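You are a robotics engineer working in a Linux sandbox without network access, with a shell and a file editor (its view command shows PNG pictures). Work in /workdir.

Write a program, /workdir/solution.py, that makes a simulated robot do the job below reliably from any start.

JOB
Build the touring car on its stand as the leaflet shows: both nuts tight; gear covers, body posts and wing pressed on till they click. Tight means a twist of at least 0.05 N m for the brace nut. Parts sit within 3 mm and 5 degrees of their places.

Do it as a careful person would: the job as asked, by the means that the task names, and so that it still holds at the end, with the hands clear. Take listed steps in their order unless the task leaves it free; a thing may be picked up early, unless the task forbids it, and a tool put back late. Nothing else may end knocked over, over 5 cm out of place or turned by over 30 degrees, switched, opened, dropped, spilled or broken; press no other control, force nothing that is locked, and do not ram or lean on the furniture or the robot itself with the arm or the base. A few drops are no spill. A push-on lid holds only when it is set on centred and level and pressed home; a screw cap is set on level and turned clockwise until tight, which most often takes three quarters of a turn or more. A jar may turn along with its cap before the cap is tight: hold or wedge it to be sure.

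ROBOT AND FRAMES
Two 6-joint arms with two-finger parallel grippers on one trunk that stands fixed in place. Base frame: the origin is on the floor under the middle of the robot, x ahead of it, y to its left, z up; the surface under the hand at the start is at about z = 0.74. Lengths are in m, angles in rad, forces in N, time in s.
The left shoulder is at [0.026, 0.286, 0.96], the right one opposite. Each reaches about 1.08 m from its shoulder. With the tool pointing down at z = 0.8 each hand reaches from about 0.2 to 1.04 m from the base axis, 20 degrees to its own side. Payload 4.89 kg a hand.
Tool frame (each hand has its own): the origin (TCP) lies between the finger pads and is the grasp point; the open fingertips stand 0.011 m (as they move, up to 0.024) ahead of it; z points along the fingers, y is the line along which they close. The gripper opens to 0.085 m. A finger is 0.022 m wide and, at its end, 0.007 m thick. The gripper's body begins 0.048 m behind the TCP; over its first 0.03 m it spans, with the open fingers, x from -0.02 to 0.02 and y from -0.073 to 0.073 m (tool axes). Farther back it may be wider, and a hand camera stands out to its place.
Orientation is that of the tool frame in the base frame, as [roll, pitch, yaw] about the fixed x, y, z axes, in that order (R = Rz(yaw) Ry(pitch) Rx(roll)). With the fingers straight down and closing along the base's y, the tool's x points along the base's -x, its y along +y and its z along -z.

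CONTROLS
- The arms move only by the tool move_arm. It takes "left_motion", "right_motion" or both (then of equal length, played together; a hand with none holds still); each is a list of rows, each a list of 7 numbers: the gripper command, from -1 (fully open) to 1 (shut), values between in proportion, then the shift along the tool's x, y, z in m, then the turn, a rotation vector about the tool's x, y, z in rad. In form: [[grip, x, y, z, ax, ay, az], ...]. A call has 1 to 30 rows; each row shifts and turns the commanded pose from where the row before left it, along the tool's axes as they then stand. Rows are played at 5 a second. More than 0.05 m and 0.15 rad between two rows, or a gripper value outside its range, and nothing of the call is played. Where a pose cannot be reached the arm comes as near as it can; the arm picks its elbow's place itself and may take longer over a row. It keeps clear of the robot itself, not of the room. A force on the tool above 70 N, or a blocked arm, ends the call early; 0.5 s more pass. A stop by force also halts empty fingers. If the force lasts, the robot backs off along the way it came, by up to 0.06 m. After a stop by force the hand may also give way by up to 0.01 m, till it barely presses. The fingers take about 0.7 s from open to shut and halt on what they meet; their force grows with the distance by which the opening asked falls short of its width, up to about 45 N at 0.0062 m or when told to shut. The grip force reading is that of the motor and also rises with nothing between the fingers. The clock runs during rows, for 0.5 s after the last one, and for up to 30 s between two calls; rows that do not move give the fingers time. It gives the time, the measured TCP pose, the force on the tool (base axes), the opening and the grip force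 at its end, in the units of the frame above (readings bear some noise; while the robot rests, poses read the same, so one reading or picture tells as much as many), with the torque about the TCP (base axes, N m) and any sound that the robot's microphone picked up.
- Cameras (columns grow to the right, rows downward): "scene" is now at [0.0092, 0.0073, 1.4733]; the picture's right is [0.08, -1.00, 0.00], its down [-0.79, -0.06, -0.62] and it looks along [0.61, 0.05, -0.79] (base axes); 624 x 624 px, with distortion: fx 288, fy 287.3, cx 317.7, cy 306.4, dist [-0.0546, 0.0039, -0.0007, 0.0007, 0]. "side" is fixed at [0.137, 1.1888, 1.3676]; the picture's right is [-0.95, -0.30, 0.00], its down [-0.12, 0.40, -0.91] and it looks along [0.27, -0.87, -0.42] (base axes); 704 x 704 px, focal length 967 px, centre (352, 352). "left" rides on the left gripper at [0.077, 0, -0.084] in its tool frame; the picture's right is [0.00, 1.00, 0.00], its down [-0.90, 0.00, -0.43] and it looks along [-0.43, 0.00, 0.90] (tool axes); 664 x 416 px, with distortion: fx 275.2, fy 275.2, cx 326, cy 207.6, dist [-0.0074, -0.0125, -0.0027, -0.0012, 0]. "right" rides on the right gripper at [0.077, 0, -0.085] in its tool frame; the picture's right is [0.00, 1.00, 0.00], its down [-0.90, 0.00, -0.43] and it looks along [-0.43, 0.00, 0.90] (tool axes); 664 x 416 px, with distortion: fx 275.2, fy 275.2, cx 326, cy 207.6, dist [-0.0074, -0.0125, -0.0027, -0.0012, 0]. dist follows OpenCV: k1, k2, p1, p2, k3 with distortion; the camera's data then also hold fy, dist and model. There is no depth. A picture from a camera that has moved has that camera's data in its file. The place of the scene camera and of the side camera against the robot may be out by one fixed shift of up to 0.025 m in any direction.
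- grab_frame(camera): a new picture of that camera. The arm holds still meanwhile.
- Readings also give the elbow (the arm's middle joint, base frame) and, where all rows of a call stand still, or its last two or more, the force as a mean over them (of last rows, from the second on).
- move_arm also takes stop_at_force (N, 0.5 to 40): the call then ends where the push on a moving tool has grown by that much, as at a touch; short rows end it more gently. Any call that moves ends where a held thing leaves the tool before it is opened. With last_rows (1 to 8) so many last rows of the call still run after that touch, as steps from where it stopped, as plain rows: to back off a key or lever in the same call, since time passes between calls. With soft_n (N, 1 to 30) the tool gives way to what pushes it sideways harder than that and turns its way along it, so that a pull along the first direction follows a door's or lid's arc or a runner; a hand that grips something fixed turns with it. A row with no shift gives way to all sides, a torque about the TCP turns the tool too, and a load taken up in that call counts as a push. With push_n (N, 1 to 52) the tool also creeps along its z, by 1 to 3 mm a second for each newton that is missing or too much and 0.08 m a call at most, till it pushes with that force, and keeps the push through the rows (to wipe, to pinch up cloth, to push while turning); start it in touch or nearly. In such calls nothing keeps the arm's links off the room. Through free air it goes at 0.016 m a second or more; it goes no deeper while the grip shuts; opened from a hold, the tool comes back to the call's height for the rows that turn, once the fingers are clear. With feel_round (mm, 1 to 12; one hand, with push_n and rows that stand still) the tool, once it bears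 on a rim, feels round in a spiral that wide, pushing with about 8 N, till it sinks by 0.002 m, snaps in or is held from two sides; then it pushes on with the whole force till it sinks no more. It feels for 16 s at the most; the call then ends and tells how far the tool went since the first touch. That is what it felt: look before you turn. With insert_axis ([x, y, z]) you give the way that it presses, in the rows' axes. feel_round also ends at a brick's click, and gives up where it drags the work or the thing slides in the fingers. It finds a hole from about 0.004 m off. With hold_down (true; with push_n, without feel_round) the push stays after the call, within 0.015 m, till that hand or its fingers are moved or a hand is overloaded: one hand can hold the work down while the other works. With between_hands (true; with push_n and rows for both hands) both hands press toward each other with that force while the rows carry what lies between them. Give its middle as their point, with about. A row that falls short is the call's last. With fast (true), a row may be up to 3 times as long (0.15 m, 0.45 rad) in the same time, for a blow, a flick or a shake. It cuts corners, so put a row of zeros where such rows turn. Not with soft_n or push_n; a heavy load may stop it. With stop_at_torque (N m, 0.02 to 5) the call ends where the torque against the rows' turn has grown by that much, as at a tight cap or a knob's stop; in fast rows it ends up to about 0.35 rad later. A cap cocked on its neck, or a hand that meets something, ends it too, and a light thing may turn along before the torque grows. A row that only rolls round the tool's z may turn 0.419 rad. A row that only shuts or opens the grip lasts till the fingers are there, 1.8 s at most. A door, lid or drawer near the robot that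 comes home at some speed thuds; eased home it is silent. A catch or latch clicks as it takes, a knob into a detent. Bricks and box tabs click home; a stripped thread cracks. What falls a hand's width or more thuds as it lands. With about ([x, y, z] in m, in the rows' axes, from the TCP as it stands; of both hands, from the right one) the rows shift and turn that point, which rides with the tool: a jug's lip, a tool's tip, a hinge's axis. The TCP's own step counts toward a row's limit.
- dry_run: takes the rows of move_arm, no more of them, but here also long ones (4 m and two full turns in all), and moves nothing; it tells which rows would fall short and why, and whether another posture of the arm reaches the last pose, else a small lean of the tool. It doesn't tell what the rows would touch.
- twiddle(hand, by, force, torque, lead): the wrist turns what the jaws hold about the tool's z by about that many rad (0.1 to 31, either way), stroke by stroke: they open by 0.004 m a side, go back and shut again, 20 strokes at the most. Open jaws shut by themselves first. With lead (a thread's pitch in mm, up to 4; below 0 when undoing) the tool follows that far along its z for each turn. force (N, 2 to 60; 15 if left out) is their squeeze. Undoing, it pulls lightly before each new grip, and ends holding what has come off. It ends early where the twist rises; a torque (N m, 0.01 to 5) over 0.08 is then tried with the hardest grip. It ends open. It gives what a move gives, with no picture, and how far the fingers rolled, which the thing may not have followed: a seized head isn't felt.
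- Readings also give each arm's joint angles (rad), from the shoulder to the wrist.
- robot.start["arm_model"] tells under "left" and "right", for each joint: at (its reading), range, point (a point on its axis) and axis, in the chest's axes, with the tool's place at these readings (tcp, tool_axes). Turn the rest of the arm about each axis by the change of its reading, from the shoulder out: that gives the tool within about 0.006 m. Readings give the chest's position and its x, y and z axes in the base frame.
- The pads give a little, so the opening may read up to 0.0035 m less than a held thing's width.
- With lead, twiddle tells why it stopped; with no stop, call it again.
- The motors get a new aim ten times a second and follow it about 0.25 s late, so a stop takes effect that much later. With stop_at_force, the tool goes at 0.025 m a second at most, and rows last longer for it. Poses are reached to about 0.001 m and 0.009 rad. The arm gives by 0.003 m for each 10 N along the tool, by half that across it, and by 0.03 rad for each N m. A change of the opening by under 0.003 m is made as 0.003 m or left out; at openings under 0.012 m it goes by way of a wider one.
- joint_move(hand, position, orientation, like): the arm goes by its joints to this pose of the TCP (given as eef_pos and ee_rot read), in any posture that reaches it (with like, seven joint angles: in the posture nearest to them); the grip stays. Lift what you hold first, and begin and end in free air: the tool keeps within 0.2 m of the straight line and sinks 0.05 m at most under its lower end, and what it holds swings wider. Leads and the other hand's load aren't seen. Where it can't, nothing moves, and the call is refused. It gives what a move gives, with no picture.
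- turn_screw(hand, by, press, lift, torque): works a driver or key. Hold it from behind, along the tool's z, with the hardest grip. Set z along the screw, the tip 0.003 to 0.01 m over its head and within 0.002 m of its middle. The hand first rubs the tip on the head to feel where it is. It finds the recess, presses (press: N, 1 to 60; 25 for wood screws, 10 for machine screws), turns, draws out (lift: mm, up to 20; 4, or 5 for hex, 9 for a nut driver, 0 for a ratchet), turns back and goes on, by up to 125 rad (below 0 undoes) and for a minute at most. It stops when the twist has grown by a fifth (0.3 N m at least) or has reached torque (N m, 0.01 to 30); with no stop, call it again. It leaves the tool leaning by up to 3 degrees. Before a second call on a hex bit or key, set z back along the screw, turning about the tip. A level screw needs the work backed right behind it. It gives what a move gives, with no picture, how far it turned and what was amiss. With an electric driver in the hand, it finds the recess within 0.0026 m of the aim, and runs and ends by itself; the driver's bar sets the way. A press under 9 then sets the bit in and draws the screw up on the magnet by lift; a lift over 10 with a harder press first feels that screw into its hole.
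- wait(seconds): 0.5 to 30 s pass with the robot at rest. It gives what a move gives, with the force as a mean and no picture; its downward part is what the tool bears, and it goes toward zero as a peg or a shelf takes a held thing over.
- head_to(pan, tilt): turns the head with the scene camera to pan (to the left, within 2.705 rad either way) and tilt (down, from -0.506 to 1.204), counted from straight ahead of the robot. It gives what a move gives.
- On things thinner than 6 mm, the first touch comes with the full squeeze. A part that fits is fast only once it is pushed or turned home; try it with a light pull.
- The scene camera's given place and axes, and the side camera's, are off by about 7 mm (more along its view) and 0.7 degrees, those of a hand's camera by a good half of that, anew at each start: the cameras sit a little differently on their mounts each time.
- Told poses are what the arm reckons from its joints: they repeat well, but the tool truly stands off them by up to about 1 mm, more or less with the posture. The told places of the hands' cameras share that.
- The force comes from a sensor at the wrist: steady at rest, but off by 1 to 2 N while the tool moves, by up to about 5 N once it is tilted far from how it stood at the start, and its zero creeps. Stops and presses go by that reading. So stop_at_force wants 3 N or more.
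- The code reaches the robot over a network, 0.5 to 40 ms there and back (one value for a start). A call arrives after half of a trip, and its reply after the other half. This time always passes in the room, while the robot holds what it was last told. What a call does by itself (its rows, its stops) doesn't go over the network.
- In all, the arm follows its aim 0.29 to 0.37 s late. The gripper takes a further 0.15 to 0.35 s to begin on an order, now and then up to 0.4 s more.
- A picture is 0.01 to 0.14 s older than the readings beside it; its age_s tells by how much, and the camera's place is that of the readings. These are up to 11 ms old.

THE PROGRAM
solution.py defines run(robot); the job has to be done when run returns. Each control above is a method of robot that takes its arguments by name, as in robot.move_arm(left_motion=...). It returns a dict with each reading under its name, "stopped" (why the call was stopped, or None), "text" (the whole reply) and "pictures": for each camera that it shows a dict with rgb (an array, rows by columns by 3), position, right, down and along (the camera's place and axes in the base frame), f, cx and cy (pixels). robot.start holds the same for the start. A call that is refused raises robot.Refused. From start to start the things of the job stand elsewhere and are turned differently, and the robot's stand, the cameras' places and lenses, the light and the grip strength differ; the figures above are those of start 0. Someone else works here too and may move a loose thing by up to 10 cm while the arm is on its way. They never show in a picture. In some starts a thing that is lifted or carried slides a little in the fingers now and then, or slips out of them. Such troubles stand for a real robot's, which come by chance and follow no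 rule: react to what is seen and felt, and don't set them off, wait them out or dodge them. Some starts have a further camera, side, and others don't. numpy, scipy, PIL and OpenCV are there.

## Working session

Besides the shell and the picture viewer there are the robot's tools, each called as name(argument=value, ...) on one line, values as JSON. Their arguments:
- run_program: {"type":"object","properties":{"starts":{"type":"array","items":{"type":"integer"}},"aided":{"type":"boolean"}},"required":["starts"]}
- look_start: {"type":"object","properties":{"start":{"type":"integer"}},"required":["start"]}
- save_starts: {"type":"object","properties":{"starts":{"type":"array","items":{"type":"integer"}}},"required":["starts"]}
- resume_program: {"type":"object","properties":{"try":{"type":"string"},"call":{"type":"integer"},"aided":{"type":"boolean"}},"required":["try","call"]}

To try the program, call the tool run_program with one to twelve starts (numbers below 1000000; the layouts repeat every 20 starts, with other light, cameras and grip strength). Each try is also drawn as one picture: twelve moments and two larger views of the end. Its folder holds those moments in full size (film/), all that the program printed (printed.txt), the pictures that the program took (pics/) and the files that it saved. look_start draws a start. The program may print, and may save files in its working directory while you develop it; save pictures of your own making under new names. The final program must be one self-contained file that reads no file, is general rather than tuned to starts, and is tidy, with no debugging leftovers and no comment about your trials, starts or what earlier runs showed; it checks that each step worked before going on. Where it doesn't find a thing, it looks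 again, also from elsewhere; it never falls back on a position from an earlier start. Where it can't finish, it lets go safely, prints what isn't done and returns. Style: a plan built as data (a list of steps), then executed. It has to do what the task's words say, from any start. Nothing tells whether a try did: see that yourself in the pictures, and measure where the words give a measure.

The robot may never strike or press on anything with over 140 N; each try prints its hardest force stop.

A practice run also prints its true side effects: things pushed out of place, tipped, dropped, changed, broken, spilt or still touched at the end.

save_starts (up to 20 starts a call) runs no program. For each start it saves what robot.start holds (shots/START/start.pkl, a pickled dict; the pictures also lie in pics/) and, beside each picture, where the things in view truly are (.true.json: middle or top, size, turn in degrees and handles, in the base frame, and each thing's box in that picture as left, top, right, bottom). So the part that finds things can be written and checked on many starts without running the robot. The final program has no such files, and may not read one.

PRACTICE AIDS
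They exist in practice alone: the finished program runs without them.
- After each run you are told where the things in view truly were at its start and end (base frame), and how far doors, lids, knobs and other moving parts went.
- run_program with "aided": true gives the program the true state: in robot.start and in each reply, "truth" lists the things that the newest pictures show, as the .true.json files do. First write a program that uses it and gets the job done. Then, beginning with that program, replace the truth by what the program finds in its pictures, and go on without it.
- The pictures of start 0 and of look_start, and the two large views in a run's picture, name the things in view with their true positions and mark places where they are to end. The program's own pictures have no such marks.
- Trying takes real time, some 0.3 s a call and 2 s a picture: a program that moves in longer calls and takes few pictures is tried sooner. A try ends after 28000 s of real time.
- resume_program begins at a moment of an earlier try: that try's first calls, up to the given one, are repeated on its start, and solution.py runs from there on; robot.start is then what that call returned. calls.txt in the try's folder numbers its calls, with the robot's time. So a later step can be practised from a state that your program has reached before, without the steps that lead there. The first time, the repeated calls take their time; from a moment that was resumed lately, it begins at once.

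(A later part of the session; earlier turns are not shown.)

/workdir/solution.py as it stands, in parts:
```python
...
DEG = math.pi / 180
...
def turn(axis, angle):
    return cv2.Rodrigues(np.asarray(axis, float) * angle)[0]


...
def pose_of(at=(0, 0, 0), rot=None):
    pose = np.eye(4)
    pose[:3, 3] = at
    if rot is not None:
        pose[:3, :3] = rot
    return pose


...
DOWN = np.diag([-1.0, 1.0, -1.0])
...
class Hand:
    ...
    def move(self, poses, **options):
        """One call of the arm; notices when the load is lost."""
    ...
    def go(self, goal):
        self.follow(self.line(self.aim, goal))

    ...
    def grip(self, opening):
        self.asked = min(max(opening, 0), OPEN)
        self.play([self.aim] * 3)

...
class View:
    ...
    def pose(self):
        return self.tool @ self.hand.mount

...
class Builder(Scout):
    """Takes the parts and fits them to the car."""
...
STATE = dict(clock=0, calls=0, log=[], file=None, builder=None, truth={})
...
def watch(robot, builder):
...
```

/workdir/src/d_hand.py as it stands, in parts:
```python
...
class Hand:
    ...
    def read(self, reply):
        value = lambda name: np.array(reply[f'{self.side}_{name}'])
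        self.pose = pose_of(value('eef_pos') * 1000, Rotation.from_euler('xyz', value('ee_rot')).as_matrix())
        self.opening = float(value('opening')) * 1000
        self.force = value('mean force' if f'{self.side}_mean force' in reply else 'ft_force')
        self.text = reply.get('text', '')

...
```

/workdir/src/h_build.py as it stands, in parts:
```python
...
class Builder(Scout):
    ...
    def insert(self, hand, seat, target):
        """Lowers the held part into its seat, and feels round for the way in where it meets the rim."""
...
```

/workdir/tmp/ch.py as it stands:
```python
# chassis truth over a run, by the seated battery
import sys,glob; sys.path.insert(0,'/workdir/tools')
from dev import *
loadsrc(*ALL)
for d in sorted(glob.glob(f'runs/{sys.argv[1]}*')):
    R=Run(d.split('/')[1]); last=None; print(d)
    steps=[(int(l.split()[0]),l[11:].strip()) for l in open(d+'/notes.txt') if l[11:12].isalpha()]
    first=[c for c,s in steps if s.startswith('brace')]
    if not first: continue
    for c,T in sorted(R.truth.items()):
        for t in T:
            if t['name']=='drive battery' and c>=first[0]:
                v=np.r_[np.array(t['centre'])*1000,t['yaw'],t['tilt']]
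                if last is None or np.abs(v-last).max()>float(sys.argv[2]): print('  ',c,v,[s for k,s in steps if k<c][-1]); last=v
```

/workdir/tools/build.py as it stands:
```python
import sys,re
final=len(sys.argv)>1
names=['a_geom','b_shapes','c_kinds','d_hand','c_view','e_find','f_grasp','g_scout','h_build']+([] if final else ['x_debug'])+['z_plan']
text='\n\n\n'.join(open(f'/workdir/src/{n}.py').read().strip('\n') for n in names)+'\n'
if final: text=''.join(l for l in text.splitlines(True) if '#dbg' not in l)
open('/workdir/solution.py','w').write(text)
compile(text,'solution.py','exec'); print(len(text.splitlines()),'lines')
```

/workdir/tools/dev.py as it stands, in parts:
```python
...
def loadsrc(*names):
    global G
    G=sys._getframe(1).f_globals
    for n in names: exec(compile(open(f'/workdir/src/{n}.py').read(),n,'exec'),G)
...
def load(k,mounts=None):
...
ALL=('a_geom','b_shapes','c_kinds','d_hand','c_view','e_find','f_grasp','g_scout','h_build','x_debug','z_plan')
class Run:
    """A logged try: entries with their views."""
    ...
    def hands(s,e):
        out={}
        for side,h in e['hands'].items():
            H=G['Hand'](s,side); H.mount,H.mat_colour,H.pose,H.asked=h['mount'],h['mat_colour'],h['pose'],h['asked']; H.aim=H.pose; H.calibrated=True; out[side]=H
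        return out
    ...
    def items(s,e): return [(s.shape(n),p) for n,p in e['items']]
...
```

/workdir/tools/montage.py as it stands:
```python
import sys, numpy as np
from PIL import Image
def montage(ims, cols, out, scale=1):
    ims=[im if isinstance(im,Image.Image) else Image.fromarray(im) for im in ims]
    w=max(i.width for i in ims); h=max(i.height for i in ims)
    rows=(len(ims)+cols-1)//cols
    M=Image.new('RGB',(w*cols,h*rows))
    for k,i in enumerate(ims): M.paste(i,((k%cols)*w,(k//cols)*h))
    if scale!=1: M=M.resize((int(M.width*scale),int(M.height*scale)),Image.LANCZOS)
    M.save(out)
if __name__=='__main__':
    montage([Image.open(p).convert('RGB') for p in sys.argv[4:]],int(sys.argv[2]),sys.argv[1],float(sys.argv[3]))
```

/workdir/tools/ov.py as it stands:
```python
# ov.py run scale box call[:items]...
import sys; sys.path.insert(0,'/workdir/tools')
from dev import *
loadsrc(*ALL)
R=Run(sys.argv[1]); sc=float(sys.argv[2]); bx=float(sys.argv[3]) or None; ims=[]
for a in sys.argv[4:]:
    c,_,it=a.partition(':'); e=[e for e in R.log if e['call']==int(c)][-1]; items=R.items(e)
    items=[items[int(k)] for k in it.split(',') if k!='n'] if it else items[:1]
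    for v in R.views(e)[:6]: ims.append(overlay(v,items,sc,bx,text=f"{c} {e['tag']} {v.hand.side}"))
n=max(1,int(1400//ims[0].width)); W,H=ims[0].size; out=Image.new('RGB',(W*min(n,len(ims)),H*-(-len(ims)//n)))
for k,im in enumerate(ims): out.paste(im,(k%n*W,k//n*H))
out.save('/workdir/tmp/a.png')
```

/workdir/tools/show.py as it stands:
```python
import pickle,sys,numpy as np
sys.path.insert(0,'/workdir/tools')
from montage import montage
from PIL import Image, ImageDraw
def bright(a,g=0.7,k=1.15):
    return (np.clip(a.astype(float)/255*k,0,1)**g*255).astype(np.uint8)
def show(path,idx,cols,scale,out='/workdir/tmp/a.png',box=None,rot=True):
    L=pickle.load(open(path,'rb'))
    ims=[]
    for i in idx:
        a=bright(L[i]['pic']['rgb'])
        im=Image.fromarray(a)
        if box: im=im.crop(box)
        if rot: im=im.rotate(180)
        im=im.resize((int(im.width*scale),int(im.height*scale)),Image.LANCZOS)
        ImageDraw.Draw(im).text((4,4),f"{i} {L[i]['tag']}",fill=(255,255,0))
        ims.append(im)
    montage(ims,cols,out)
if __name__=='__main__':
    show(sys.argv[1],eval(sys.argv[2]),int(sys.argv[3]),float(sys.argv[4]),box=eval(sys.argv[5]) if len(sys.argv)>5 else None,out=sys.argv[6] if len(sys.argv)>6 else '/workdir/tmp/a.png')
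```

```bash
cd /workdir && python tmp/ch.py 021 1.1; cut -c1-200 runs/021_start416/notes.txt | awk '$1>=280 && $1<=560' | grep -v "before grasp"
```

```text
runs/021_start400
   88 [596.  78. 779.  90.   0.] battery (14 -35 22)
   176 [596.  80. 779.  89.   0.] nut (-32 -35 45)
   219 [597.  78. 779.  90.   0.] nut (60 -35 45)
   521 [597.  76. 779.  90.   0.] cover (100 0 46.8)
runs/021_start401
   87 [ 696. -121.  779.   90.    0.] battery (14 -35 22)
   113 [ 696. -123.  779.   90.    0.] brace (14 -35 41)
   178 [ 696. -120.  779.   90.    0.] nut (-32 -35 45)
   293 [ 697. -123.  779.   90.    0.] servo (-55.3 33 22)
runs/021_start402
   86 [597.  78. 779. -90.   0.] battery (14 -35 22)
   313 [597.  76. 779. -90.   0.] servo (-55.3 33 22)
runs/021_start403
   85 [797.  28. 779. -90.   0.] battery (14 -35 22)
   160 [797.  30. 779. -91.   0.] nut (60 -35 45)
   224 [797.  30. 779. -89.   0.] control (-16.5 33 22)
runs/021_start404
   87 [597. -21. 779. -90.   0.] battery (14 -35 22)
   160 [597. -19. 779. -90.   0.] nut (60 -35 45)
   189 [597. -21. 779. -90.   0.] nut (60 -35 45)
   515 [598. -23. 779. -90.   0.] cover (100 0 46.8)
runs/021_start406
   87 [647. -72. 779.  90.   0.] battery (14 -35 22)
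runs/021_start407
   89 [ 797. -122.  779.   91.    0.] battery (14 -35 22)
   157 [ 797. -124.  779.   91.    0.] nut (-32 -35 45)
   226 [ 797. -121.  779.   91.    0.] control (-16.5 33 22)
   448 [ 796. -123.  779.   89.    0.] shaft (0 0 42.1)
   482 [ 797. -122.  779.   91.    0.] cover (-100 0 46.8)
   517 [ 796. -123.  779.   89.    0.] cover (100 0 46.8)
   566 [ 797. -124.  779.   91.    0.] deck (0 0 62.7)
runs/021_start409
   88 [796. -20. 779.  90.   0.] battery (14 -35 22)
   317 [796. -22. 779.  90.   0.] servo (-55.3 33 22)
   577 [796. -24. 779.  89.   0.] deck (0 0 62.7)
runs/021_start414
   87 [ 697. -121.  779.   90.    0.] battery (14 -35 22)
   352 [ 696. -123.  779.   89.    0.] axle (-100 0 41.6)
   450 [ 697. -123.  779.   91.    0.] cover (-100 0 46.8)
   785 [ 697. -124.  782.   91.    4.] bumper (-151.5 0 22)
   791 [ 697. -121.  779.   91.    0.] bumper (-151.5 0 22)
runs/021_start415
   88 [746. -21. 779. -90.   0.] battery (14 -35 22)
   569 [748. -21. 779. -90.   0.] deck (0 0 62.7)
runs/021_start416
   90 [ 647. -122.  779.   91.    0.] battery (14 -35 22)
   120 [ 648. -122.  779.   89.    0.] brace (14 -35 41)
   163 [ 647. -120.  779.   90.    0.] nut (-32 -35 45)
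   268 [ 647. -122.  779.   89.    0.] control (-16.5 33 22)
   396 [ 647. -121.  779.   91.    0.] axle (-100 0 41.6)
   691 [ 646. -123.  779.   90.    0.] post (131 0 65.7)
   806 [ 646. -123.  779.   89.    2.] wing (152.2 0 51)
runs/021_start419
   105 [647.  28. 779. -90.   0.] battery (14 -35 22)
   887 [648.  26. 782. -90.   4.] bumper (-151.5 0 22)
   892 [647.  28. 779. -91.   0.] bumper (-151.5 0 22)
 280   914   located servo 0.67 ([-14.1 -221.0 16.8] 3 169) (1.87 0.03)
 280   914   move right seat c1.4 w32+12/8 tip[-0.1 0.0 11.0] lean 3/0 pull 0
 288   931     gripped 32.5 of 32 off [-0.5 -0.1 -0.4] [-0.1 0.1 -0.0] [0.3 0.8 1.3]
 291   934     load ([0.4 -0.0 -0.0] 0.01) 0.39 101
 295   944     car [-0.1 -0.4 0.1] [0.0 -0.4 -0.0] 0.46 884
 295   944     load ([-0.5 -0.0 -0.0] 0.01) 0.35 103
 297   948     down 3.52 off [-0.0 -0.0 0.0] [-0.2 0.0] [-1.1 0.6 0.7] 32.5
 298   955     feel 3 8 [-1.1 -0.3 -3.3] [-1.1 1.2 8.1] ( [-0.0013, -0.0004, -0.0002]  it sank and bears again, or is held from two side)
 298   955     felt 0.23 off [0.7 -0.4 -0.4] [-0.2 -0.7] 31.9
 307   968     car [0.5 0.2 0.4] [0.0 0.1 -0.0] 0.44 3520
 307   968     seated (([-0.2 -0.4 -0.3] 3.36 0.44 0.82) ([-0.1 -0.4 -0.3] 3.32 0.44 0.82) ([0.1 -0.3 0.7] 3.97 0.43 0.81))
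 307   968 receiver (-56 -35 22)
 312   980   located receiver 0.61 ([1.9 74.0 7.3] 0 117) (0.97 0.03)
 312   980   move right seat c2.2 w26+4/8 tip[4.0 0.0 9.0] lean 0/0 pull 0
 320   998     gripped 26.0 of 26 off [0.7 0.2 0.1] [-0.1 0.0 0.1] [0.3 0.3 0.7]
 323  1001     load ([0.2 -0.0 0.0] -0.00) 0.62 64
 326  1007     car [-0.2 -0.1 -0.4] [-0.2 0.0 -0.1] 0.46 837
 326  1007     load ([0.9 -0.0 0.0] -0.00) 0.60 53
 328  1011     down -0.51 off [0.1 -0.1 -0.1] [0.3 0.0] [0.3 -0.1 1.8] 26.0
 339  1030     car [0.1 -0.1 0.2] [-0.2 0.1 0.2] 0.41 4464
 339  1030     seated (([-0.0 0.5 -0.9] 1.92 0.52 0.76) ([-0.0 0.5 -0.9] 2.00 0.52 0.76) ([-0.2 0.4 -0.8] 1.26 0.52 0.77))
 339  1030 motor (30 27.1 41.6)
 345  1043   located motor 0.62 ([133.4 -198.7 16.7] 1 0) (0.78 0.00)
 345  1043   move right seat c3.7 w54+7/8 tip[5.0 2.0 1.0] lean 0/0 pull 0
 353  1059     gripped 54.0 of 54 off [-0.1 0.4 -0.9] [-0.1 -0.1 0.2] [0.4 1.0 1.0]
 356  1062     load ([-0.5 -0.0 0.0] 0.00) 0.42 168
 359  1066     car [0.1 0.4 0.3] [-0.0 0.0 -0.1] 0.44 1901
 359  1066     load ([-0.4 -0.0 -0.0] 0.00) 0.44 169
 361  1071     down -1.13 off [-0.1 0.2 0.1] [0.2 0.1] [0.8 0.4 0.9] 54.0
 370  1084     car [-0.2 0.0 -0.3] [0.2 -0.0 0.0] 0.42 5108
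 370  1084     seated (([0.4 -0.3 -0.6] 2.49 0.44 0.75) ([0.4 -0.3 -0.6] 2.46 0.44 0.75) ([0.4 -0.4 -0.6] 2.45 0.44 0.75))
 370  1084 axle (-100 0 41.6)
 377  1102   located axle 0.57 ([-337.9 -9.9 31.4] 5 -179) (1.99 0.01)
 377  1102   move left seat c4.4 w6+12/8 tip[0.0 -39.0 -8.0] lean 0/0 pull 0
 384  1117     gripped 5.50 of 6 off [-0.3 -0.3 -0.1] [-0.0 0.1 0.1] [-0.6 0.6 0.8]
 387  1119     load ([-0.3 0.2 -0.0] 0.00) 0.34 445
 390  1125     car [-1.1 0.6 1.2] [-0.2 0.3 0.2] 0.47 1486
 390  1125     load ([-0.3 0.3 -0.0] -0.00) 0.34 447
 392  1129     down 6.20 off [-0.2 -0.1 -0.0] [-0.3 1.0] [-0.5 -0.4 -1.5] 5.50
 393  1147     feel 3 8 [-3.4 4.0 -9.4] [0.3 0.7 6.6] ( [-0.0036, 0.0038, -0.0025])
 393  1147     felt -2.44 off [0.1 1.0 -1.6] [-3.0 -2.8] 5.10
 405  1164     car [-1.6 -0.5 -0.2] [-0.0 -0.0 1.2] 0.46 4158
 405  1164     seated (([0.4 -0.4 -0.4] 0.49 0.31 0.68) ([0.2 -4.1 0.4] 0.54 0.34 0.63) ([0.2 3.3 0.2] 0.59 0.35 0.65))
 405  1164 axle (100 0 41.6)
 411  1179   located axle 0.60 ([267.0 48.2 29.9] 0 87) (1.27 0.00)
 411  1179   move right seat c3.9 w6+12/8 tip[0.0 31.0 -8.0] lean 0/0 pull 0
 419  1195     gripped 5.50 of 6 off [0.2 0.4 0.4] [-0.0 -0.2 0.2] [0.6 0.6 0.7]
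 422  1198     load ([-0.1 -0.1 -0.0] 0.00) 0.29 568
 425  1205     car [1.0 -0.5 -1.1] [-0.0 -0.3 -0.1] 0.46 1324
 425  1205     load ([-0.0 0.1 0.0] 0.00) 0.26 569
 427  1210     down -0.59 off [-0.2 0.2 0.1] [-0.2 -0.8] [0.8 0.7 1.2] 5.50
 438  1227     car [0.3 0.2 0.1] [0.1 -0.1 -0.0] 0.47 3905
 438  1227     seated (([0.5 -0.4 -0.1] 0.06 0.25 0.68) ([0.5 3.3 0.0] 0.24 0.29 0.65) ([0.5 -4.7 0.4] 0.10 0.30 0.65))
 438  1227 shaft (0 0 42.1)
 443  1239   located shaft 0.68 ([268.3 -198.6 21.8] 2 0) (0.34 0.01)
 443  1239   move right seat c4.8 w6+12/4 tip[-6.7 0.0 -6.0] lean 0/0 pull 0
 451  1258     gripped 5.50 of 6 off [0.2 -0.2 0.4] [0.2 0.2 -0.2] [1.5 0.8 0.4]
 454  1261     load ([-0.4 -0.1 0.0] -0.00) 0.44 234
 457  1266     car [-0.0 -0.2 -0.1] [0.1 -0.1 -0.1] 0.42 498
 457  1266     load ([-0.2 -0.0 0.0] 0.00) 0.39 234
 459  1271     down -0.17 off [0.2 -0.0 -0.0] [-0.0 -0.2] [0.8 0.8 1.0] 5.50
 468  1286     car [-0.1 -0.1 0.1] [-0.0 0.3 0.1] 0.42 4139
 468  1286     seated (([0.2 0.3 0.1] 0.02 0.53 0.74) ([0.2 0.3 0.1] 0.02 0.53 0.74) ([-5.0 0.3 0.1] 0.14 0.45 0.67))
 468  1286 cover (-100 0 46.8)
 476  1305   located cover 0.75 ([-346.0 105.0 6.1] 12 104) (1.19 0.04)
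 476  1305   move left seat c1.3 w40+12/8 tip[0.0 0.0 3.5] lean 12/0 pull 0
 484  1321     gripped 39.5 of 40 off [0.1 -0.3 0.2] [0.1 0.1 0.0] [-0.1 0.2 0.5]
 487  1323     load ([0.4 0.0 0.0] 0.00) 0.57 100
 490  1330     car [-1.4 0.5 1.0] [-0.1 0.0 0.2] 0.45 709
 490  1330     load ([0.8 -0.0 0.0] 0.00) 0.48 100
 492  1333     down 4.69 off [0.1 0.1 -0.0] [0.4 -0.0] [-0.5 0.6 -0.1] 39.5
 493  1350     feel 3 8 [1.7 0.4 -4.3] [-0.4 0.4 7.1] ( [0.0017, 0.0005, -0.0005])
 493  1350     felt 0.38 off [-0.9 -0.2 1.8] [-0.1 1.2] 39.5
 503  1367     car [-0.3 0.2 -0.0] [-0.2 0.5 -1.0] 0.44 2172
 503  1367     seated (([-0.3 -0.0 -0.2] 1.26 0.59 0.76) ([-0.3 -0.0 -0.2] 1.26 0.59 0.76) ([-0.3 -0.0 -0.2] 1.27 0.59 0.76))
 503  1367 cover (100 0 46.8)
 512  1388   located cover 0.76 ([389.8 -29.8 3.0] 10 -179) (0.85 0.04)
 512  1388   move right seat c1.3 w40+12/8 tip[0.0 0.0 0.5] lean 10/0 pull 0
 520  1407     gripped 39.5 of 40 off [-0.3 -0.4 0.1] [0.0 -0.0 0.0] [1.2 0.2 0.2]
 523  1410     load ([0.4 0.0 0.0] 0.00) 0.54 100
 527  1421     car [0.9 -1.0 -0.0] [-0.1 -0.3 -0.3] 0.42 474
 527  1421     load ([0.8 -0.1 0.0] 0.01) 0.50 100
 529  1424     down 2.75 off [-0.1 -0.0 0.2] [-0.1 -0.2] [0.8 -0.1 -0.2] 39.5
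 530  1441     feel 3 8 [1.3 -2.1 -3.9] [0.7 1.4 7.5] ( [0.0009, -0.0021, -0.0007])
 530  1441     felt -1.12 off [0.0 0.6 0.8] [1.7 1.1] 39.5
 540  1457     car [2.0 0.2 -1.0] [0.6 -0.5 0.8] 0.43 2305
 540  1457     seated (([0.3 0.3 -0.3] 1.24 0.62 0.79) ([0.3 0.3 -0.3] 1.24 0.62 0.79) ([0.3 0.3 -0.3] 1.25 0.62 0.79))
 548  1479     touch left [0.2 0.1 3.4] [-0.3 0.7 0.7]
 549  1481     touch right [0.5 0.4 1.3] [1.1 1.0 0.8]
 550  1482     press (([681.8 -7.3 833.4] [-0.6 0.7 3.5]) ([682.2 -207.0 832.1] [-0.2 0.6 5.8])) ()
 551  1483     press (([682.0 -7.4 833.2] [-1.6 1.4 8.9]) ([682.3 -206.9 831.9] [-1.1 0.3 10.2])) ()
 552  1484     press (([682.5 -7.4 832.8] [-2.6 2.1 13.2]) ([682.2 -206.8 831.8] [0.2 0.1 14.1])) ()
 553  1486     press (([682.4 -7.4 832.7] [-1.1 2.0 16.6]) ([682.2 -206.6 831.5] [-0.4 -0.2 18.1])) ()
 554  1487     press (([682.1 -7.2 832.0] [-2.1 1.2 20.4]) ([682.3 -206.8 830.5] [-1.6 -1.2 23.1])) (heard: snap, snap)
 555  1488     press (([682.1 -7.3 833.5] [-0.4 0.5 0.8]) ([682.3 -206.8 831.9] [0.6 0.5 1.2])) ()
 556  1490     press (([682.1 -6.8 858.8] [-0.2 0.8 -0.5]) ([682.5 -206.9 857.4] [0.7 0.9 -0.1])) ()
 558  1498 deck (0 0 62.7)
```

View /workdir/runs/021_start416/film.png

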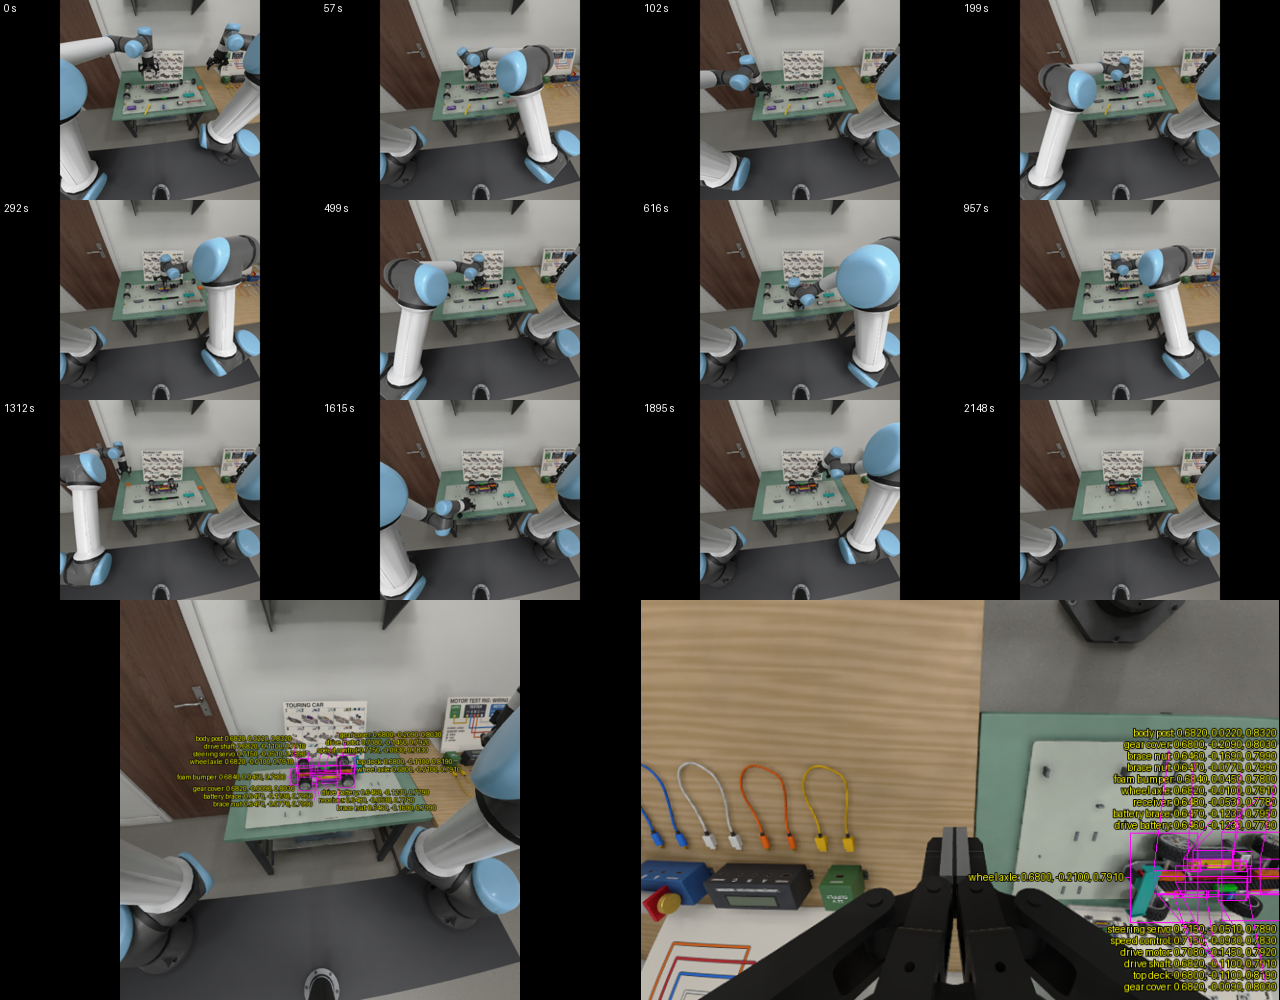

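```bash
cd /workdir && cut -c1-200 runs/021_start416/notes.txt | awk '$1>=775' | grep -v "before grasp"; cat > tmp/n7.py <<'E'
import sys; sys.path.insert(0,'/workdir/tools')
from dev import *
loadsrc(*ALL)
R=Run(sys.argv[1]); last=None
for c,tr in sorted(R.truth.items()):
    for t in tr:
        if sys.argv[2] in t['name'] and c>int(sys.argv[3]) and eval(sys.argv[4]):
            s=(np.round(np.array(t['centre'])*1000).tolist(),t['yaw'],t['tilt'])
            if s!=last: print(c,s,[k for k in t] if last is None else '')
            last=s
E
python tmp/n7.py 021_start416 axle 390 "t['centre'][1]>-0.1"; python tools/ov.py 021_start416 1 0 $(python - <<'E'
import pickle
print(pickle.load(open('/workdir/runs/021_start416/log.pkl','rb'))['log'][-1]['call'])
E
):n
```

```text
 775  1920     press (([681.4 21.4 871.4] [-0.3 1.2 0.5]) ([681.9 -239.5 869.8] [1.0 0.3 0.9])) ()
 776  1921     press (([681.7 21.2 897.0] [-0.4 0.8 0.0]) ([682.0 -239.7 895.0] [0.7 0.7 -0.4])) ()
 778  1929 wing (152.2 0 51)
 786  1944   located wing 0.80 ([232.1 -127.7 18.3] 0 90) (0.22 0.00)
 786  1944   move right seat c3.1 w30+12/8 tip[4.8 22.0 19.0] lean 0/0 pull 0
 794  1963     gripped 30.0 of 30.3 off [-0.2 -0.1 0.3] [0.0 -0.1 0.2] [0.3 0.5 2.1]
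 797  1966     load ([0.4 -0.2 0.0] 0.02) 0.49 176
 800  1973     car [0.5 0.2 -0.0] [-0.1 -0.0 -0.1] 0.54 584
 800  1973     load ([0.8 -0.2 0.0] 0.01) 0.48 176
 802  1975     down 8.43 off [-0.1 -0.0 -0.1] [-0.0 -0.7] [0.8 0.9 0.1] 30.0
 803  1992     feel 3 5 [-0.5 -3.6 -11.4] [1.0 0.1 4.5] ( [-0.0007, -0.0033, -0.003]  it sank and bears again, or is held from two side)
 803  1992     felt -2.62 off [-1.5 0.5 0.4] [2.4 -1.5] 30.0
 812  2007     car [1.0 1.2 1.1] [1.2 -0.2 -1.0] 0.43 1756
 812  2007     seated (([-0.0 -0.7 0.3] 1.27 0.55 0.88) ([-0.0 -0.7 0.3] 1.27 0.55 0.88) ([-0.1 1.1 0.3] 1.26 0.45 0.86))
 818  2024     touch left [0.4 -0.3 1.6] [-0.2 1.3 1.1]
 819  2026     touch right [0.5 -0.3 1.5] [0.2 0.7 1.3]
 820  2027     press (([684.3 -15.7 841.1] [-0.8 1.2 5.3]) ([678.7 -261.7 853.9] [0.1 0.2 5.4])) ()
 821  2028     press (([684.4 -15.7 841.0] [-1.7 1.9 9.9]) ([678.8 -261.7 853.8] [-0.5 0.1 8.4])) ()
 822  2029     press (([684.4 -15.8 841.1] [-0.2 1.8 14.8]) ([678.6 -261.6 853.3] [1.0 -0.9 14.0])) ()
 823  2031     press (([684.4 -16.0 841.4] [-0.3 1.8 19.4]) ([679.1 -261.7 852.7] [-0.1 -1.1 17.8])) ()
 824  2032     press (([684.4 -15.9 841.1] [-1.7 0.8 23.5]) ([679.1 -262.2 852.3] [-0.3 -0.6 21.6])) (heard: snap)
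 825  2033     press (([684.5 -15.8 840.9] [-0.2 1.5 1.3]) ([678.3 -262.1 854.5] [0.7 0.8 1.3])) ()
 826  2034     press (([683.9 -15.2 865.7] [-0.1 1.2 -0.1]) ([678.2 -262.2 879.7] [0.0 0.1 0.0])) ()
 830  2045 bumper (-151.5 0 22)
 838  2062   located bumper 0.80 ([-232.8 -132.9 9.6] 0 90) (0.32 0.00)
 838  2062   move left seat c5.0 w25+12/8 tip[-1.5 30.0 9.0] lean 0/0 pull 0
 847  2083     gripped 18.8 of 25 off [0.7 -0.5 0.4] [-0.1 0.0 0.2] [0.2 0.9 0.8]
 850  2086     load ([0.3 -0.5 -0.0] -0.00) 0.48 118
 855  2096     car [-1.4 0.2 1.3] [0.3 0.1 0.1] 0.45 572
 855  2096     load ([0.9 -0.0 -0.0] -0.00) 0.34 119
 857  2099     down 17.9 off [0.2 0.2 -0.1] [0.1 0.5] [0.6 0.6 0.4] 18.8
 858  2103     feel 3 5 [0.2 -0.1 -16.8] [0.6 1.9 2.2] ( [0.0002, 0.0, -0.0167]  it sank and bears again, or is held from two side)
 858  2103     felt 1.57 off [-0.3 1.1 1.0] [-0.6 -0.3] 23.2
 870  2122     car [-0.1 0.2 -0.2] [0.3 0.1 0.4] 0.42 1492
 870  2122     seated (([-0.2 -0.0 0.4] 0.74 0.59 0.84) ([-0.2 -0.0 0.4] 0.74 0.59 0.84) ([-0.2 -0.0 0.4] 0.74 0.59 0.84))
 870  2122 !! The car is built.
 870  2122 cpu 138.7 real 3951.0
 879  2148 cpu 138.9 real 3978.9
396 ([681.0, -7.0, 790.0], -89.0, 108) ['name', 'centre', 'size', 'yaw', 'tilt', 'foot_top_z']
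430 ([681.0, -7.0, 790.0], -89.0, 107) 
487 ([681.0, -7.0, 790.0], -89.0, 106) 
496 ([682.0, -7.0, 790.0], -91.0, 102) 
533 ([681.0, -8.0, 790.0], -90.0, 101) 
583 ([681.0, -9.0, 790.0], -90.0, 101) 
806 ([683.0, -10.0, 791.0], -80.0, 101) 
861 ([682.0, -10.0, 791.0], -80.0, 101) 
```

```bash
cd /workdir && cat > tmp/st3.py <<'E'
import re,sys,glob,collections
rows=collections.defaultdict(list)
for f in sorted(glob.glob(f'runs/{sys.argv[1]}_*/notes.txt')):
    name=None; L=open(f).read().split('\n')
    for i,l in enumerate(L):
        m=re.match(r'\s*\d+\s+\d+ (\w+) \(',l)
        if m: name=m.group(1)
        m=re.match(r'\s*(\d+)\s+(\d+)\s+down (\S+) off \[.*?\] \[(.*?)\]',l)
        if m:
            s=f"{f[-13:-10]}:{float(m.group(3)):.1f}"
            n=re.match(r'\s*\d+\s+(\d+)\s+feel (\d) \d \[(.*?)\] \[(.*?)\] \( \[(.*?)\]',L[i+1]) or re.match(r'\s*\d+\s+(\d+)\s+feel (\d) \d \[(.*?)\] \[(.*?)\] \( \[(.*?)\]',L[i+2])
            if n:
                d=[float(x) for x in n.group(3).split()]; t=[1000*float(x) for x in n.group(5).split(',')]
                s+=f"→{float(m.group(3))+d[2]:.1f}(t{float(m.group(3))+d[2]-t[2]:.1f} {int(n.group(1))-int(m.group(2))}s {(t[0]**2+t[1]**2)**.5:.1f}mm)"
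            rows[name].append(s)
for k,v in rows.items(): print(k,' '.join(v)); print()
E
python tmp/st3.py 021
```

```text
battery 400:4.7→0.9(t4.0 8s 1.5mm) 401:5.9→1.3(t5.8 8s 2.7mm) 402:-0.3 403:-0.8 404:0.4 406:0.2 407:6.2→2.2(t2.2 17s 0.6mm) 409:8.9→4.3(t8.6 7s 1.9mm) 414:-0.4 415:3.5→-0.2(t-0.1 18s 1.9mm) 416:3.9→-0.1(t0.1 17s 0.8mm) 419:-0.1

brace 400:-0.1 401:4.0→1.6(t3.2 17s 2.9mm) 402:-0.1 403:12.1→0.6(t11.7 3s 0.4mm) 404:12.3→0.7(t11.8 3s 0.3mm) 406:0.6 407:10.6→-0.4(t-0.5 7s 1.6mm) 409:0.1 414:-0.0 415:0.5 416:1.8→1.2(t1.6 17s 0.7mm) 419:0.6

nut 400:-1.3 400:-0.7 401:1.8→-1.4(t-1.2 5s 3.6mm) 401:-0.7 402:0.5 402:-0.5 403:1.8→-0.9(t-0.8 7s 2.9mm) 403:-0.5 404:-0.9 404:0.3 406:-1.2 406:-1.2 407:-1.0 407:-1.3 409:2.6→-1.5(t2.0 5s 0.3mm) 409:-0.8 414:1.2→-2.7(t-1.8 12s 0.8mm) 414:-0.9 415:0.8 415:-0.4 416:-1.2 416:5.8→2.1(t2.2 8s 0.4mm) 419:-0.7 419:-0.5

control 400:3.9→-0.6(t-0.6 17s 2.4mm) 401:-0.1 402:3.1→-1.1(t-1.4 7s 0.8mm) 403:3.8→-0.7(t-0.6 18s 4.0mm) 404:6.6→1.7(t2.1 18s 2.9mm) 406:-0.7 407:3.0→-0.7(t-1.1 8s 4.9mm) 409:4.0→-0.0(t-0.4 6s 1.9mm) 414:-0.3 415:-0.1 416:0.9→1.3(t0.9 6s 2.2mm) 419:-0.6

servo 400:4.5→-0.9(t3.5 8s 1.9mm) 401:1.5→1.4(t1.4 17s 1.8mm) 402:4.1→-0.7(t-0.3 18s 0.8mm) 403:6.2→1.5(t1.2 8s 1.2mm) 404:-0.7 406:3.3→-1.2(t3.1 11s 4.8mm) 407:3.5→3.7(t3.5 18s 1.2mm) 409:6.9→5.7(t6.6 17s 4.2mm) 409:11.0→5.9(t6.3 17s 2.4mm) 414:0.3 415:3.3→-1.3(t-1.3 18s 3.0mm) 416:3.5→0.2(t0.4 7s 1.4mm) 419:0.3

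receiver 400:-1.5 401:-0.6 402:-0.5 403:2.5→-1.3(t-1.5 7s 1.7mm) 404:3.8→-1.0(t-1.1 9s 2.9mm) 406:3.7→-0.4(t-0.6 6s 2.1mm) 407:-0.1 409:-0.3 414:3.4→-1.0(t-0.7 17s 1.2mm) 415:-1.4 416:-0.5 419:4.8→-0.3(t4.7 3s 0.4mm)

motor 400:-0.4 401:-0.9 402:-0.7 403:3.7→-0.6(t-0.7 6s 2.3mm) 404:-1.1 406:-1.2 407:-0.7 409:-1.1 414:2.0→-0.8(t-0.9 7s 1.6mm) 415:7.7→2.8(t2.8 7s 3.0mm) 416:-1.1 419:-0.8

axle 400:-1.0 400:-0.6 401:-1.1 401:-0.3 402:-0.4 402:-0.2 403:1.6→-3.4(t-1.1 18s 1.6mm) 403:-0.2 404:8.4→-1.2(t-0.0 17s 2.4mm) 404:-0.6 406:0.0 406:-0.3 407:-0.4 407:4.2→-1.3(t-0.8 18s 2.7mm) 409:0.4 409:0.0 414:12.2→-2.5(t-1.3 18s 2.7mm) 414:-0.2 415:-1.5 415:-0.8 416:6.2→-3.2(t-0.7 18s 5.2mm) 416:-0.6 419:-1.4 419:-0.9

shaft 400:0.0 401:0.2 402:-0.3 403:0.2 404:-0.1 406:-0.3 407:4.7→-1.4(t-0.9 13s 2.1mm) 409:0.9→0.3(t0.4 8s 1.3mm) 414:-0.0 415:0.8→0.5(t0.7 7s 0.9mm) 416:-0.2 419:0.1

cover 400:2.5→-0.6(t-0.7 8s 1.1mm) 400:2.8→-1.8(t-0.6 17s 2.6mm) 401:0.6 401:1.8→-2.1(t-1.1 17s 3.0mm) 402:0.6 402:2.7→-0.7(t2.0 8s 1.4mm) 403:0.3 403:0.1 404:9.8→-1.6(t1.6 9s 2.5mm) 404:2.8→0.1(t-0.3 8s 3.4mm) 406:2.5→-0.2(t0.6 17s 1.3mm) 406:-0.5 407:2.4→0.1(t-0.3 6s 3.6mm) 407:2.2→-0.8(t-0.9 7s 3.7mm) 409:3.4→-0.5(t2.7 10s 3.4mm) 409:8.0→2.0(t4.7 10s 3.5mm) 414:3.1→0.4(t0.3 7s 3.3mm) 414:0.8 415:3.0→0.3(t3.1 9s 2.4mm) 415:2.5→-0.5(t2.4 7s 2.9mm) 416:4.7→0.4(t0.9 17s 1.8mm) 416:2.8→-1.1(t-0.4 17s 2.3mm) 419:2.6→-0.1(t-0.6 8s 3.9mm) 419:0.0

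deck 400:11.7→-0.5(t10.9 4s 0.9mm) 401:4.0→4.0(t4.0 4s 0.9mm) 402:0.7 403:0.4 404:-0.0 406:0.6 407:11.1→-0.3(t-0.2 19s 1.0mm) 409:10.1→0.5(t0.6 11s 0.9mm) 414:0.2 415:0.4 416:3.8→4.1(t4.1 4s 1.3mm) 419:11.0→0.1(t0.2 19s 0.6mm)

post 400:5.4→-1.0(t-1.2 6s 2.6mm) 400:5.9→-1.2(t-1.2 13s 1.2mm) 401:-0.1 401:5.9→-0.9(t-0.9 16s 1.1mm) 402:12.8→4.1(t12.7 5s 2.2mm) 402:5.3→-2.4(t4.9 4s 1.1mm) 403:6.7→-0.7(t6.8 4s 0.5mm) 403:6.0→-0.7(t6.0 3s 0.3mm) 404:6.1→-0.7(t6.1 4s 0.4mm) 404:-0.9 406:-1.1 406:6.3→-1.5(t6.2 6s 1.5mm) 407:6.4→-0.5(t-0.6 6s 3.5mm) 407:5.6→-1.3(t5.6 5s 1.0mm) 409:6.0→-0.8(t5.8 3s 0.4mm) 409:-0.7 414:-0.3 414:6.3→-0.8(t6.2 4s 0.7mm) 415:0.1 415:6.1→-0.9(t5.8 3s 0.3mm) 416:6.0→-1.1(t5.6 3s 0.2mm) 416:12.0→4.6(t11.6 3s 0.7mm) 419:5.1→-1.8(t5.2 4s 0.7mm) 419:6.5→-0.6(t-0.7 16s 2.3mm)

wing 400:9.0→0.2(t7.8 4s 1.3mm) 401:7.1→-1.2(t-0.9 18s 2.0mm) 402:7.6→-2.3(t-0.6 18s 2.5mm) 403:0.2 404:10.7→2.1(t10.7 5s 1.5mm) 406:-0.4 407:7.7→-2.6(t-0.4 17s 1.3mm) 409:0.2 414:8.2→-0.1(t8.1 3s 0.2mm) 415:8.0→-1.8(t-0.4 19s 1.6mm) 416:8.4→-3.0(t0.0 17s 3.4mm) 419:8.0→-5.1(t0.2 19s 5.8mm) 419:8.8→-0.0(t8.6 4s 0.4mm)

bumper 400:17.5→6.8(t15.1 3s 0.5mm) 401:17.1→0.1(t16.5 4s 0.3mm) 402:16.0→1.5(t15.2 4s 0.4mm) 403:17.4→6.4(t17.3 4s 0.7mm) 404:17.5→0.0(t17.2 5s 0.4mm) 406:17.1→5.4(t17.0 4s 0.6mm) 407:18.3→4.9(t17.9 5s 1.3mm) 409:16.2→-0.3(t15.2 4s 0.1mm) 414:16.3→6.7(t13.7 4s 1.0mm) 414:14.4→0.6(t6.6 12s 1.3mm) 415:18.2→6.0(t17.7 5s 0.3mm) 416:17.9→1.1(t17.8 4s 0.2mm) 419:14.6→7.3(t13.2 4s 0.9mm) 419:18.5→10.2(t18.2 5s 0.6mm) 419:19.2→13.7(t19.1 7s 3.6mm) 419:19.0→12.5(t18.7 7s 0.9mm) 419:20.5→7.8(t17.9 6s 3.8mm)
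```

```bash
cd /workdir && cut -c1-220 runs/021_start419/notes.txt | awk '$1>=860' ; python tmp/n7.py 021_start419 bumper 860 True; cut -c1-220 runs/021_start414/notes.txt | awk '$1>=765' ; python tmp/n7.py 021_start414 bumper 765 True
```

```text
 865  2024   located bumper 0.80 ([-280.3 -131.9 8.3] 0 -118) (0.51 0.00)
 865  2024   move left seat c5.0 w25+12/8 tip[-1.5 30.0 9.0] lean 0/0 pull 0
 870  2036     before grasp (([0.0 -0.1 -0.0] 0.05 0.48 0.90) ([0.0 -0.1 -0.0] 0.05 0.48 0.90))
 874  2042     gripped 19.6 of 25 off [-0.5 0.1 -0.2] [0.0 0.2 -0.0] [0.6 0.0 1.0]
 877  2045     load ([0.3 0.9 -0.0] -0.01) 0.65 122
 882  2056     car [0.6 -0.4 0.1] [-0.1 -0.1 0.7] 0.32 489
 882  2056     load ([0.3 0.6 -0.0] -0.01) 0.44 123
 884  2059     down 14.6 off [-0.1 -0.2 0.1] [-0.6 0.0] [0.8 0.3 -0.1] 19.6
 885  2063     feel 3 5 [1.3 0.4 -7.3] [0.7 0.9 3.9] ( [0.0008, 0.0004, -0.0059]  it sank and bears again, or is held from two side)
 885  2063     felt 8.01 off [-0.5 1.1 0.1] [-1.2 0.6] 23.7
 887  2065     car [1.2 0.1 -0.5] [-0.1 0.2 -1.0] 0.20 503
 887  2065     load ([0.8 -0.0 0.0] 0.00) 0.30 132
 889  2068     down 18.5 off [-0.1 -0.0 -0.2] [-0.7 0.3] [0.5 -0.3 1.1] 23.7
 890  2073     feel 4 5 [0.0 0.6 -8.3] [-0.4 1.2 4.3] ( [-0.0001, 0.0006, -0.008]  it sank and bears again, or is held from two side)
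 890  2073     felt 10.1 off [-0.5 -0.1 3.3] [-3.3 0.3] 23.7
 892  2075     car [-1.8 -0.3 0.8] [-0.0 -0.1 0.8] 0.33 536
 892  2075     load ([0.3 -0.6 0.0] -0.00) 0.15 131
 894  2078     down 19.2 off [0.0 -0.1 0.2] [0.0 -0.4] [0.8 -0.2 1.2] 23.7
 895  2085     feel 5 5 [3.4 -0.4 -5.5] [0.9 -0.1 4.8] ( [0.0036, -0.0003, -0.0054]  it sank and bears again, or is held from two side)
 895  2085     felt 14.1 off [-0.3 0.7 -0.2] [0.5 2.6] 23.7
 896  2086 !! Trying again: the bumper does not go into its seat.
 901  2097     load ([0.0 -1.9 -0.0] -0.00) 0.15 133
 906  2105     laid ([26.8 -195.3 14.4] 0 0)
 906  2105 bumper (-151.5 0 22)
 915  2121   located bumper 0.80 ([26.2 -197.9 7.9] 0 3) (2.67 0.04)
 915  2121   move left seat c5.0 w25+12/8 tip[-1.5 -30.0 9.0] lean 0/0 pull 0
 920  2134     before grasp (([-0.1 0.1 0.0] 0.13 0.44 0.89) ([-0.1 0.1 0.0] 0.13 0.44 0.89))
 924  2139     gripped 19.6 of 25 off [0.4 -0.6 -0.5] [-0.2 0.2 0.2] [0.6 -0.3 0.6]
 927  2142     load ([-0.8 -0.3 -0.0] 0.00) 0.38 83
 932  2151     car [1.2 -0.5 -0.5] [-0.2 0.1 0.0] 0.35 525
 932  2151     load ([-0.1 -0.1 -0.0] 0.00) 0.29 84
 934  2153     down 19.0 off [-0.0 0.4 -0.2] [-0.1 0.3] [0.4 0.6 0.5] 19.6
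 935  2160     feel 3 5 [-1.3 0.3 -6.5] [-0.9 1.4 4.7] ( [-0.0009, 0.0002, -0.0062]  it sank and bears again, or is held from two side)
 935  2160     felt 12.9 off [-0.6 -0.4 -1.8] [-1.5 -0.5] 19.6
 937  2162     car [-0.3 -0.1 0.6] [0.2 0.1 -0.6] 0.35 531
 937  2162     load ([-0.4 0.5 -0.0] 0.00) 0.22 96
 939  2164     down 20.5 off [-0.0 -0.1 -0.0] [-0.3 0.7] [0.7 -0.2 0.1] 23.7
 940  2170     feel 4 5 [-3.1 1.1 -12.7] [-0.2 0.7 4.1] ( [-0.0033, 0.0019, -0.0101]  it sank and bears again, or is held from two side)
 940  2170     felt 8.43 off [-0.8 -1.4 -1.1] [-2.3 -1.7] 23.7
 951  2185     car [-0.3 0.4 -0.8] [-0.0 0.1 0.4] 0.38 1684
 951  2185     seated (([-0.1 0.2 0.1] 0.72 0.46 0.82) ([-0.1 0.2 0.1] 0.72 0.46 0.82) ([-0.1 0.2 0.1] 0.72 0.46 0.82))
 951  2185 !! The car is built.
 951  2185 cpu 153.7 real 3976.8
 959  2207 cpu 153.9 real 4002.7
861 ([550.0, 322.0, 756.0], 152.0, 0) ['name', 'centre', 'size', 'yaw', 'tilt', 'foot_top_z']
877 ([550.0, 322.0, 866.0], 153.0, 0) 
882 ([686.0, 194.0, 801.0], -90.0, 1) 
887 ([683.0, 193.0, 803.0], -88.0, 7) 
892 ([686.0, 195.0, 810.0], -93.0, 17) 
901 ([486.0, 15.0, 779.0], -88.0, 20) 
911 ([484.0, 15.0, 756.0], -87.0, 0) 
927 ([485.0, 16.0, 867.0], -89.0, 1) 
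932 ([684.0, 195.0, 801.0], -91.0, 0) 
937 ([683.0, 194.0, 804.0], -92.0, 5) 
943 ([684.0, 194.0, 778.0], -90.0, 0) 
 769  1894     before grasp (([-0.1 -0.4 0.0] 0.05 0.51 0.92) ([-0.1 -0.4 0.0] 0.05 0.51 0.92))
 772  1899     gripped 19.6 of 25 off [-0.2 0.2 0.0] [0.1 -0.0 0.1] [-0.2 -0.6 0.4]
 775  1902     load ([1.0 0.1 -0.0] -0.00) 0.56 124
 780  1913     car [0.5 -1.2 0.7] [-0.2 -0.1 -0.0] 0.34 488
 780  1913     load ([0.8 0.8 -0.0] -0.00) 0.30 123
 782  1916     down 16.3 off [0.3 0.0 -0.1] [-0.3 0.1] [1.1 -1.1 -1.3] 19.6
 783  1920     feel 3 5 [1.5 -0.2 -9.6] [0.6 -0.9 3.8] ( [0.001, 0.0001, -0.007]  it sank and bears again, or is held from two side)
 783  1920     felt 7.63 off [0.8 1.7 1.3] [-0.6 0.6] 23.7
 785  1922     car [0.2 -0.5 1.0] [0.0 0.3 -0.7] 0.20 514
 785  1922     load ([0.5 0.7 0.0] 0.00) 0.20 133
 787  1925     down 14.4 off [-0.5 0.1 0.1] [-1.7 0.0] [0.2 -0.4 0.0] 23.7
 788  1937     feel 4 5 [-1.0 0.3 -13.8] [0.8 -0.0 4.2] ( [-0.0013, -0.0001, -0.006]  it sank and bears again, or is held from two side)
 788  1937     felt 0.41 off [-0.8 -0.3 1.3] [-2.8 -0.7] 23.7
 799  1952     car [-1.9 0.4 -1.1] [-0.0 -0.2 0.8] 0.34 1524
 799  1952     seated (([-0.6 -0.1 0.3] 0.88 0.45 0.87) ([-0.7 -0.1 0.3] 0.92 0.45 0.87) ([-0.7 -0.1 0.3] 0.92 0.44 0.87))
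 799  1952 !! The car is built.
 799  1952 cpu 136.0 real 3593.6
 807  1975 cpu 136.3 real 3625.1
769 ([590.0, 165.0, 756.0], 161.0, 0) ['name', 'centre', 'size', 'yaw', 'tilt', 'foot_top_z']
775 ([591.0, 166.0, 866.0], 162.0, 0) 
780 ([731.0, 47.0, 800.0], -89.0, 0) 
785 ([730.0, 45.0, 804.0], -88.0, 9) 
791 ([730.0, 48.0, 778.0], -90.0, 0) 
```

```bash
cd /workdir && python tools/build.py && cat >> solution.py <<'E'


def run(robot):
    b = Builder(robot); watch(robot, b)
    hand = b.hands[1]
    hand.grip(0)
    for tilt in (25, 0):
        goal = pose_of((400, -330, 740 + 45), turn(Y, tilt * DEG) @ DOWN)
        hand.go(goal)
        for opts, n in ((dict(push_n=5, insert_axis=(-hand.aim[2, :3]).tolist()), 2), (dict(push_n=5), 2), (dict(push_n=5), 8)):
            t, p = STATE['clock'], hand.pose
            try:
                hand.move([hand.aim] * n, **opts)
                print(tilt, list(opts), n, round(STATE['clock'] - t, 1), np.round(hand.pose[:3, 3] - p[:3, 3], 1), hand.force, [l for l in hand.text.split('\n') if not l.startswith(('left', 'right_j', 'right_e', 'chest', 'head', 'right_o', 'right_g'))][:8])
            except Trouble as e:
                print(e)
            hand.aim = hand.pose
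            hand.go(goal)
E
```

```text
2137 lines
```

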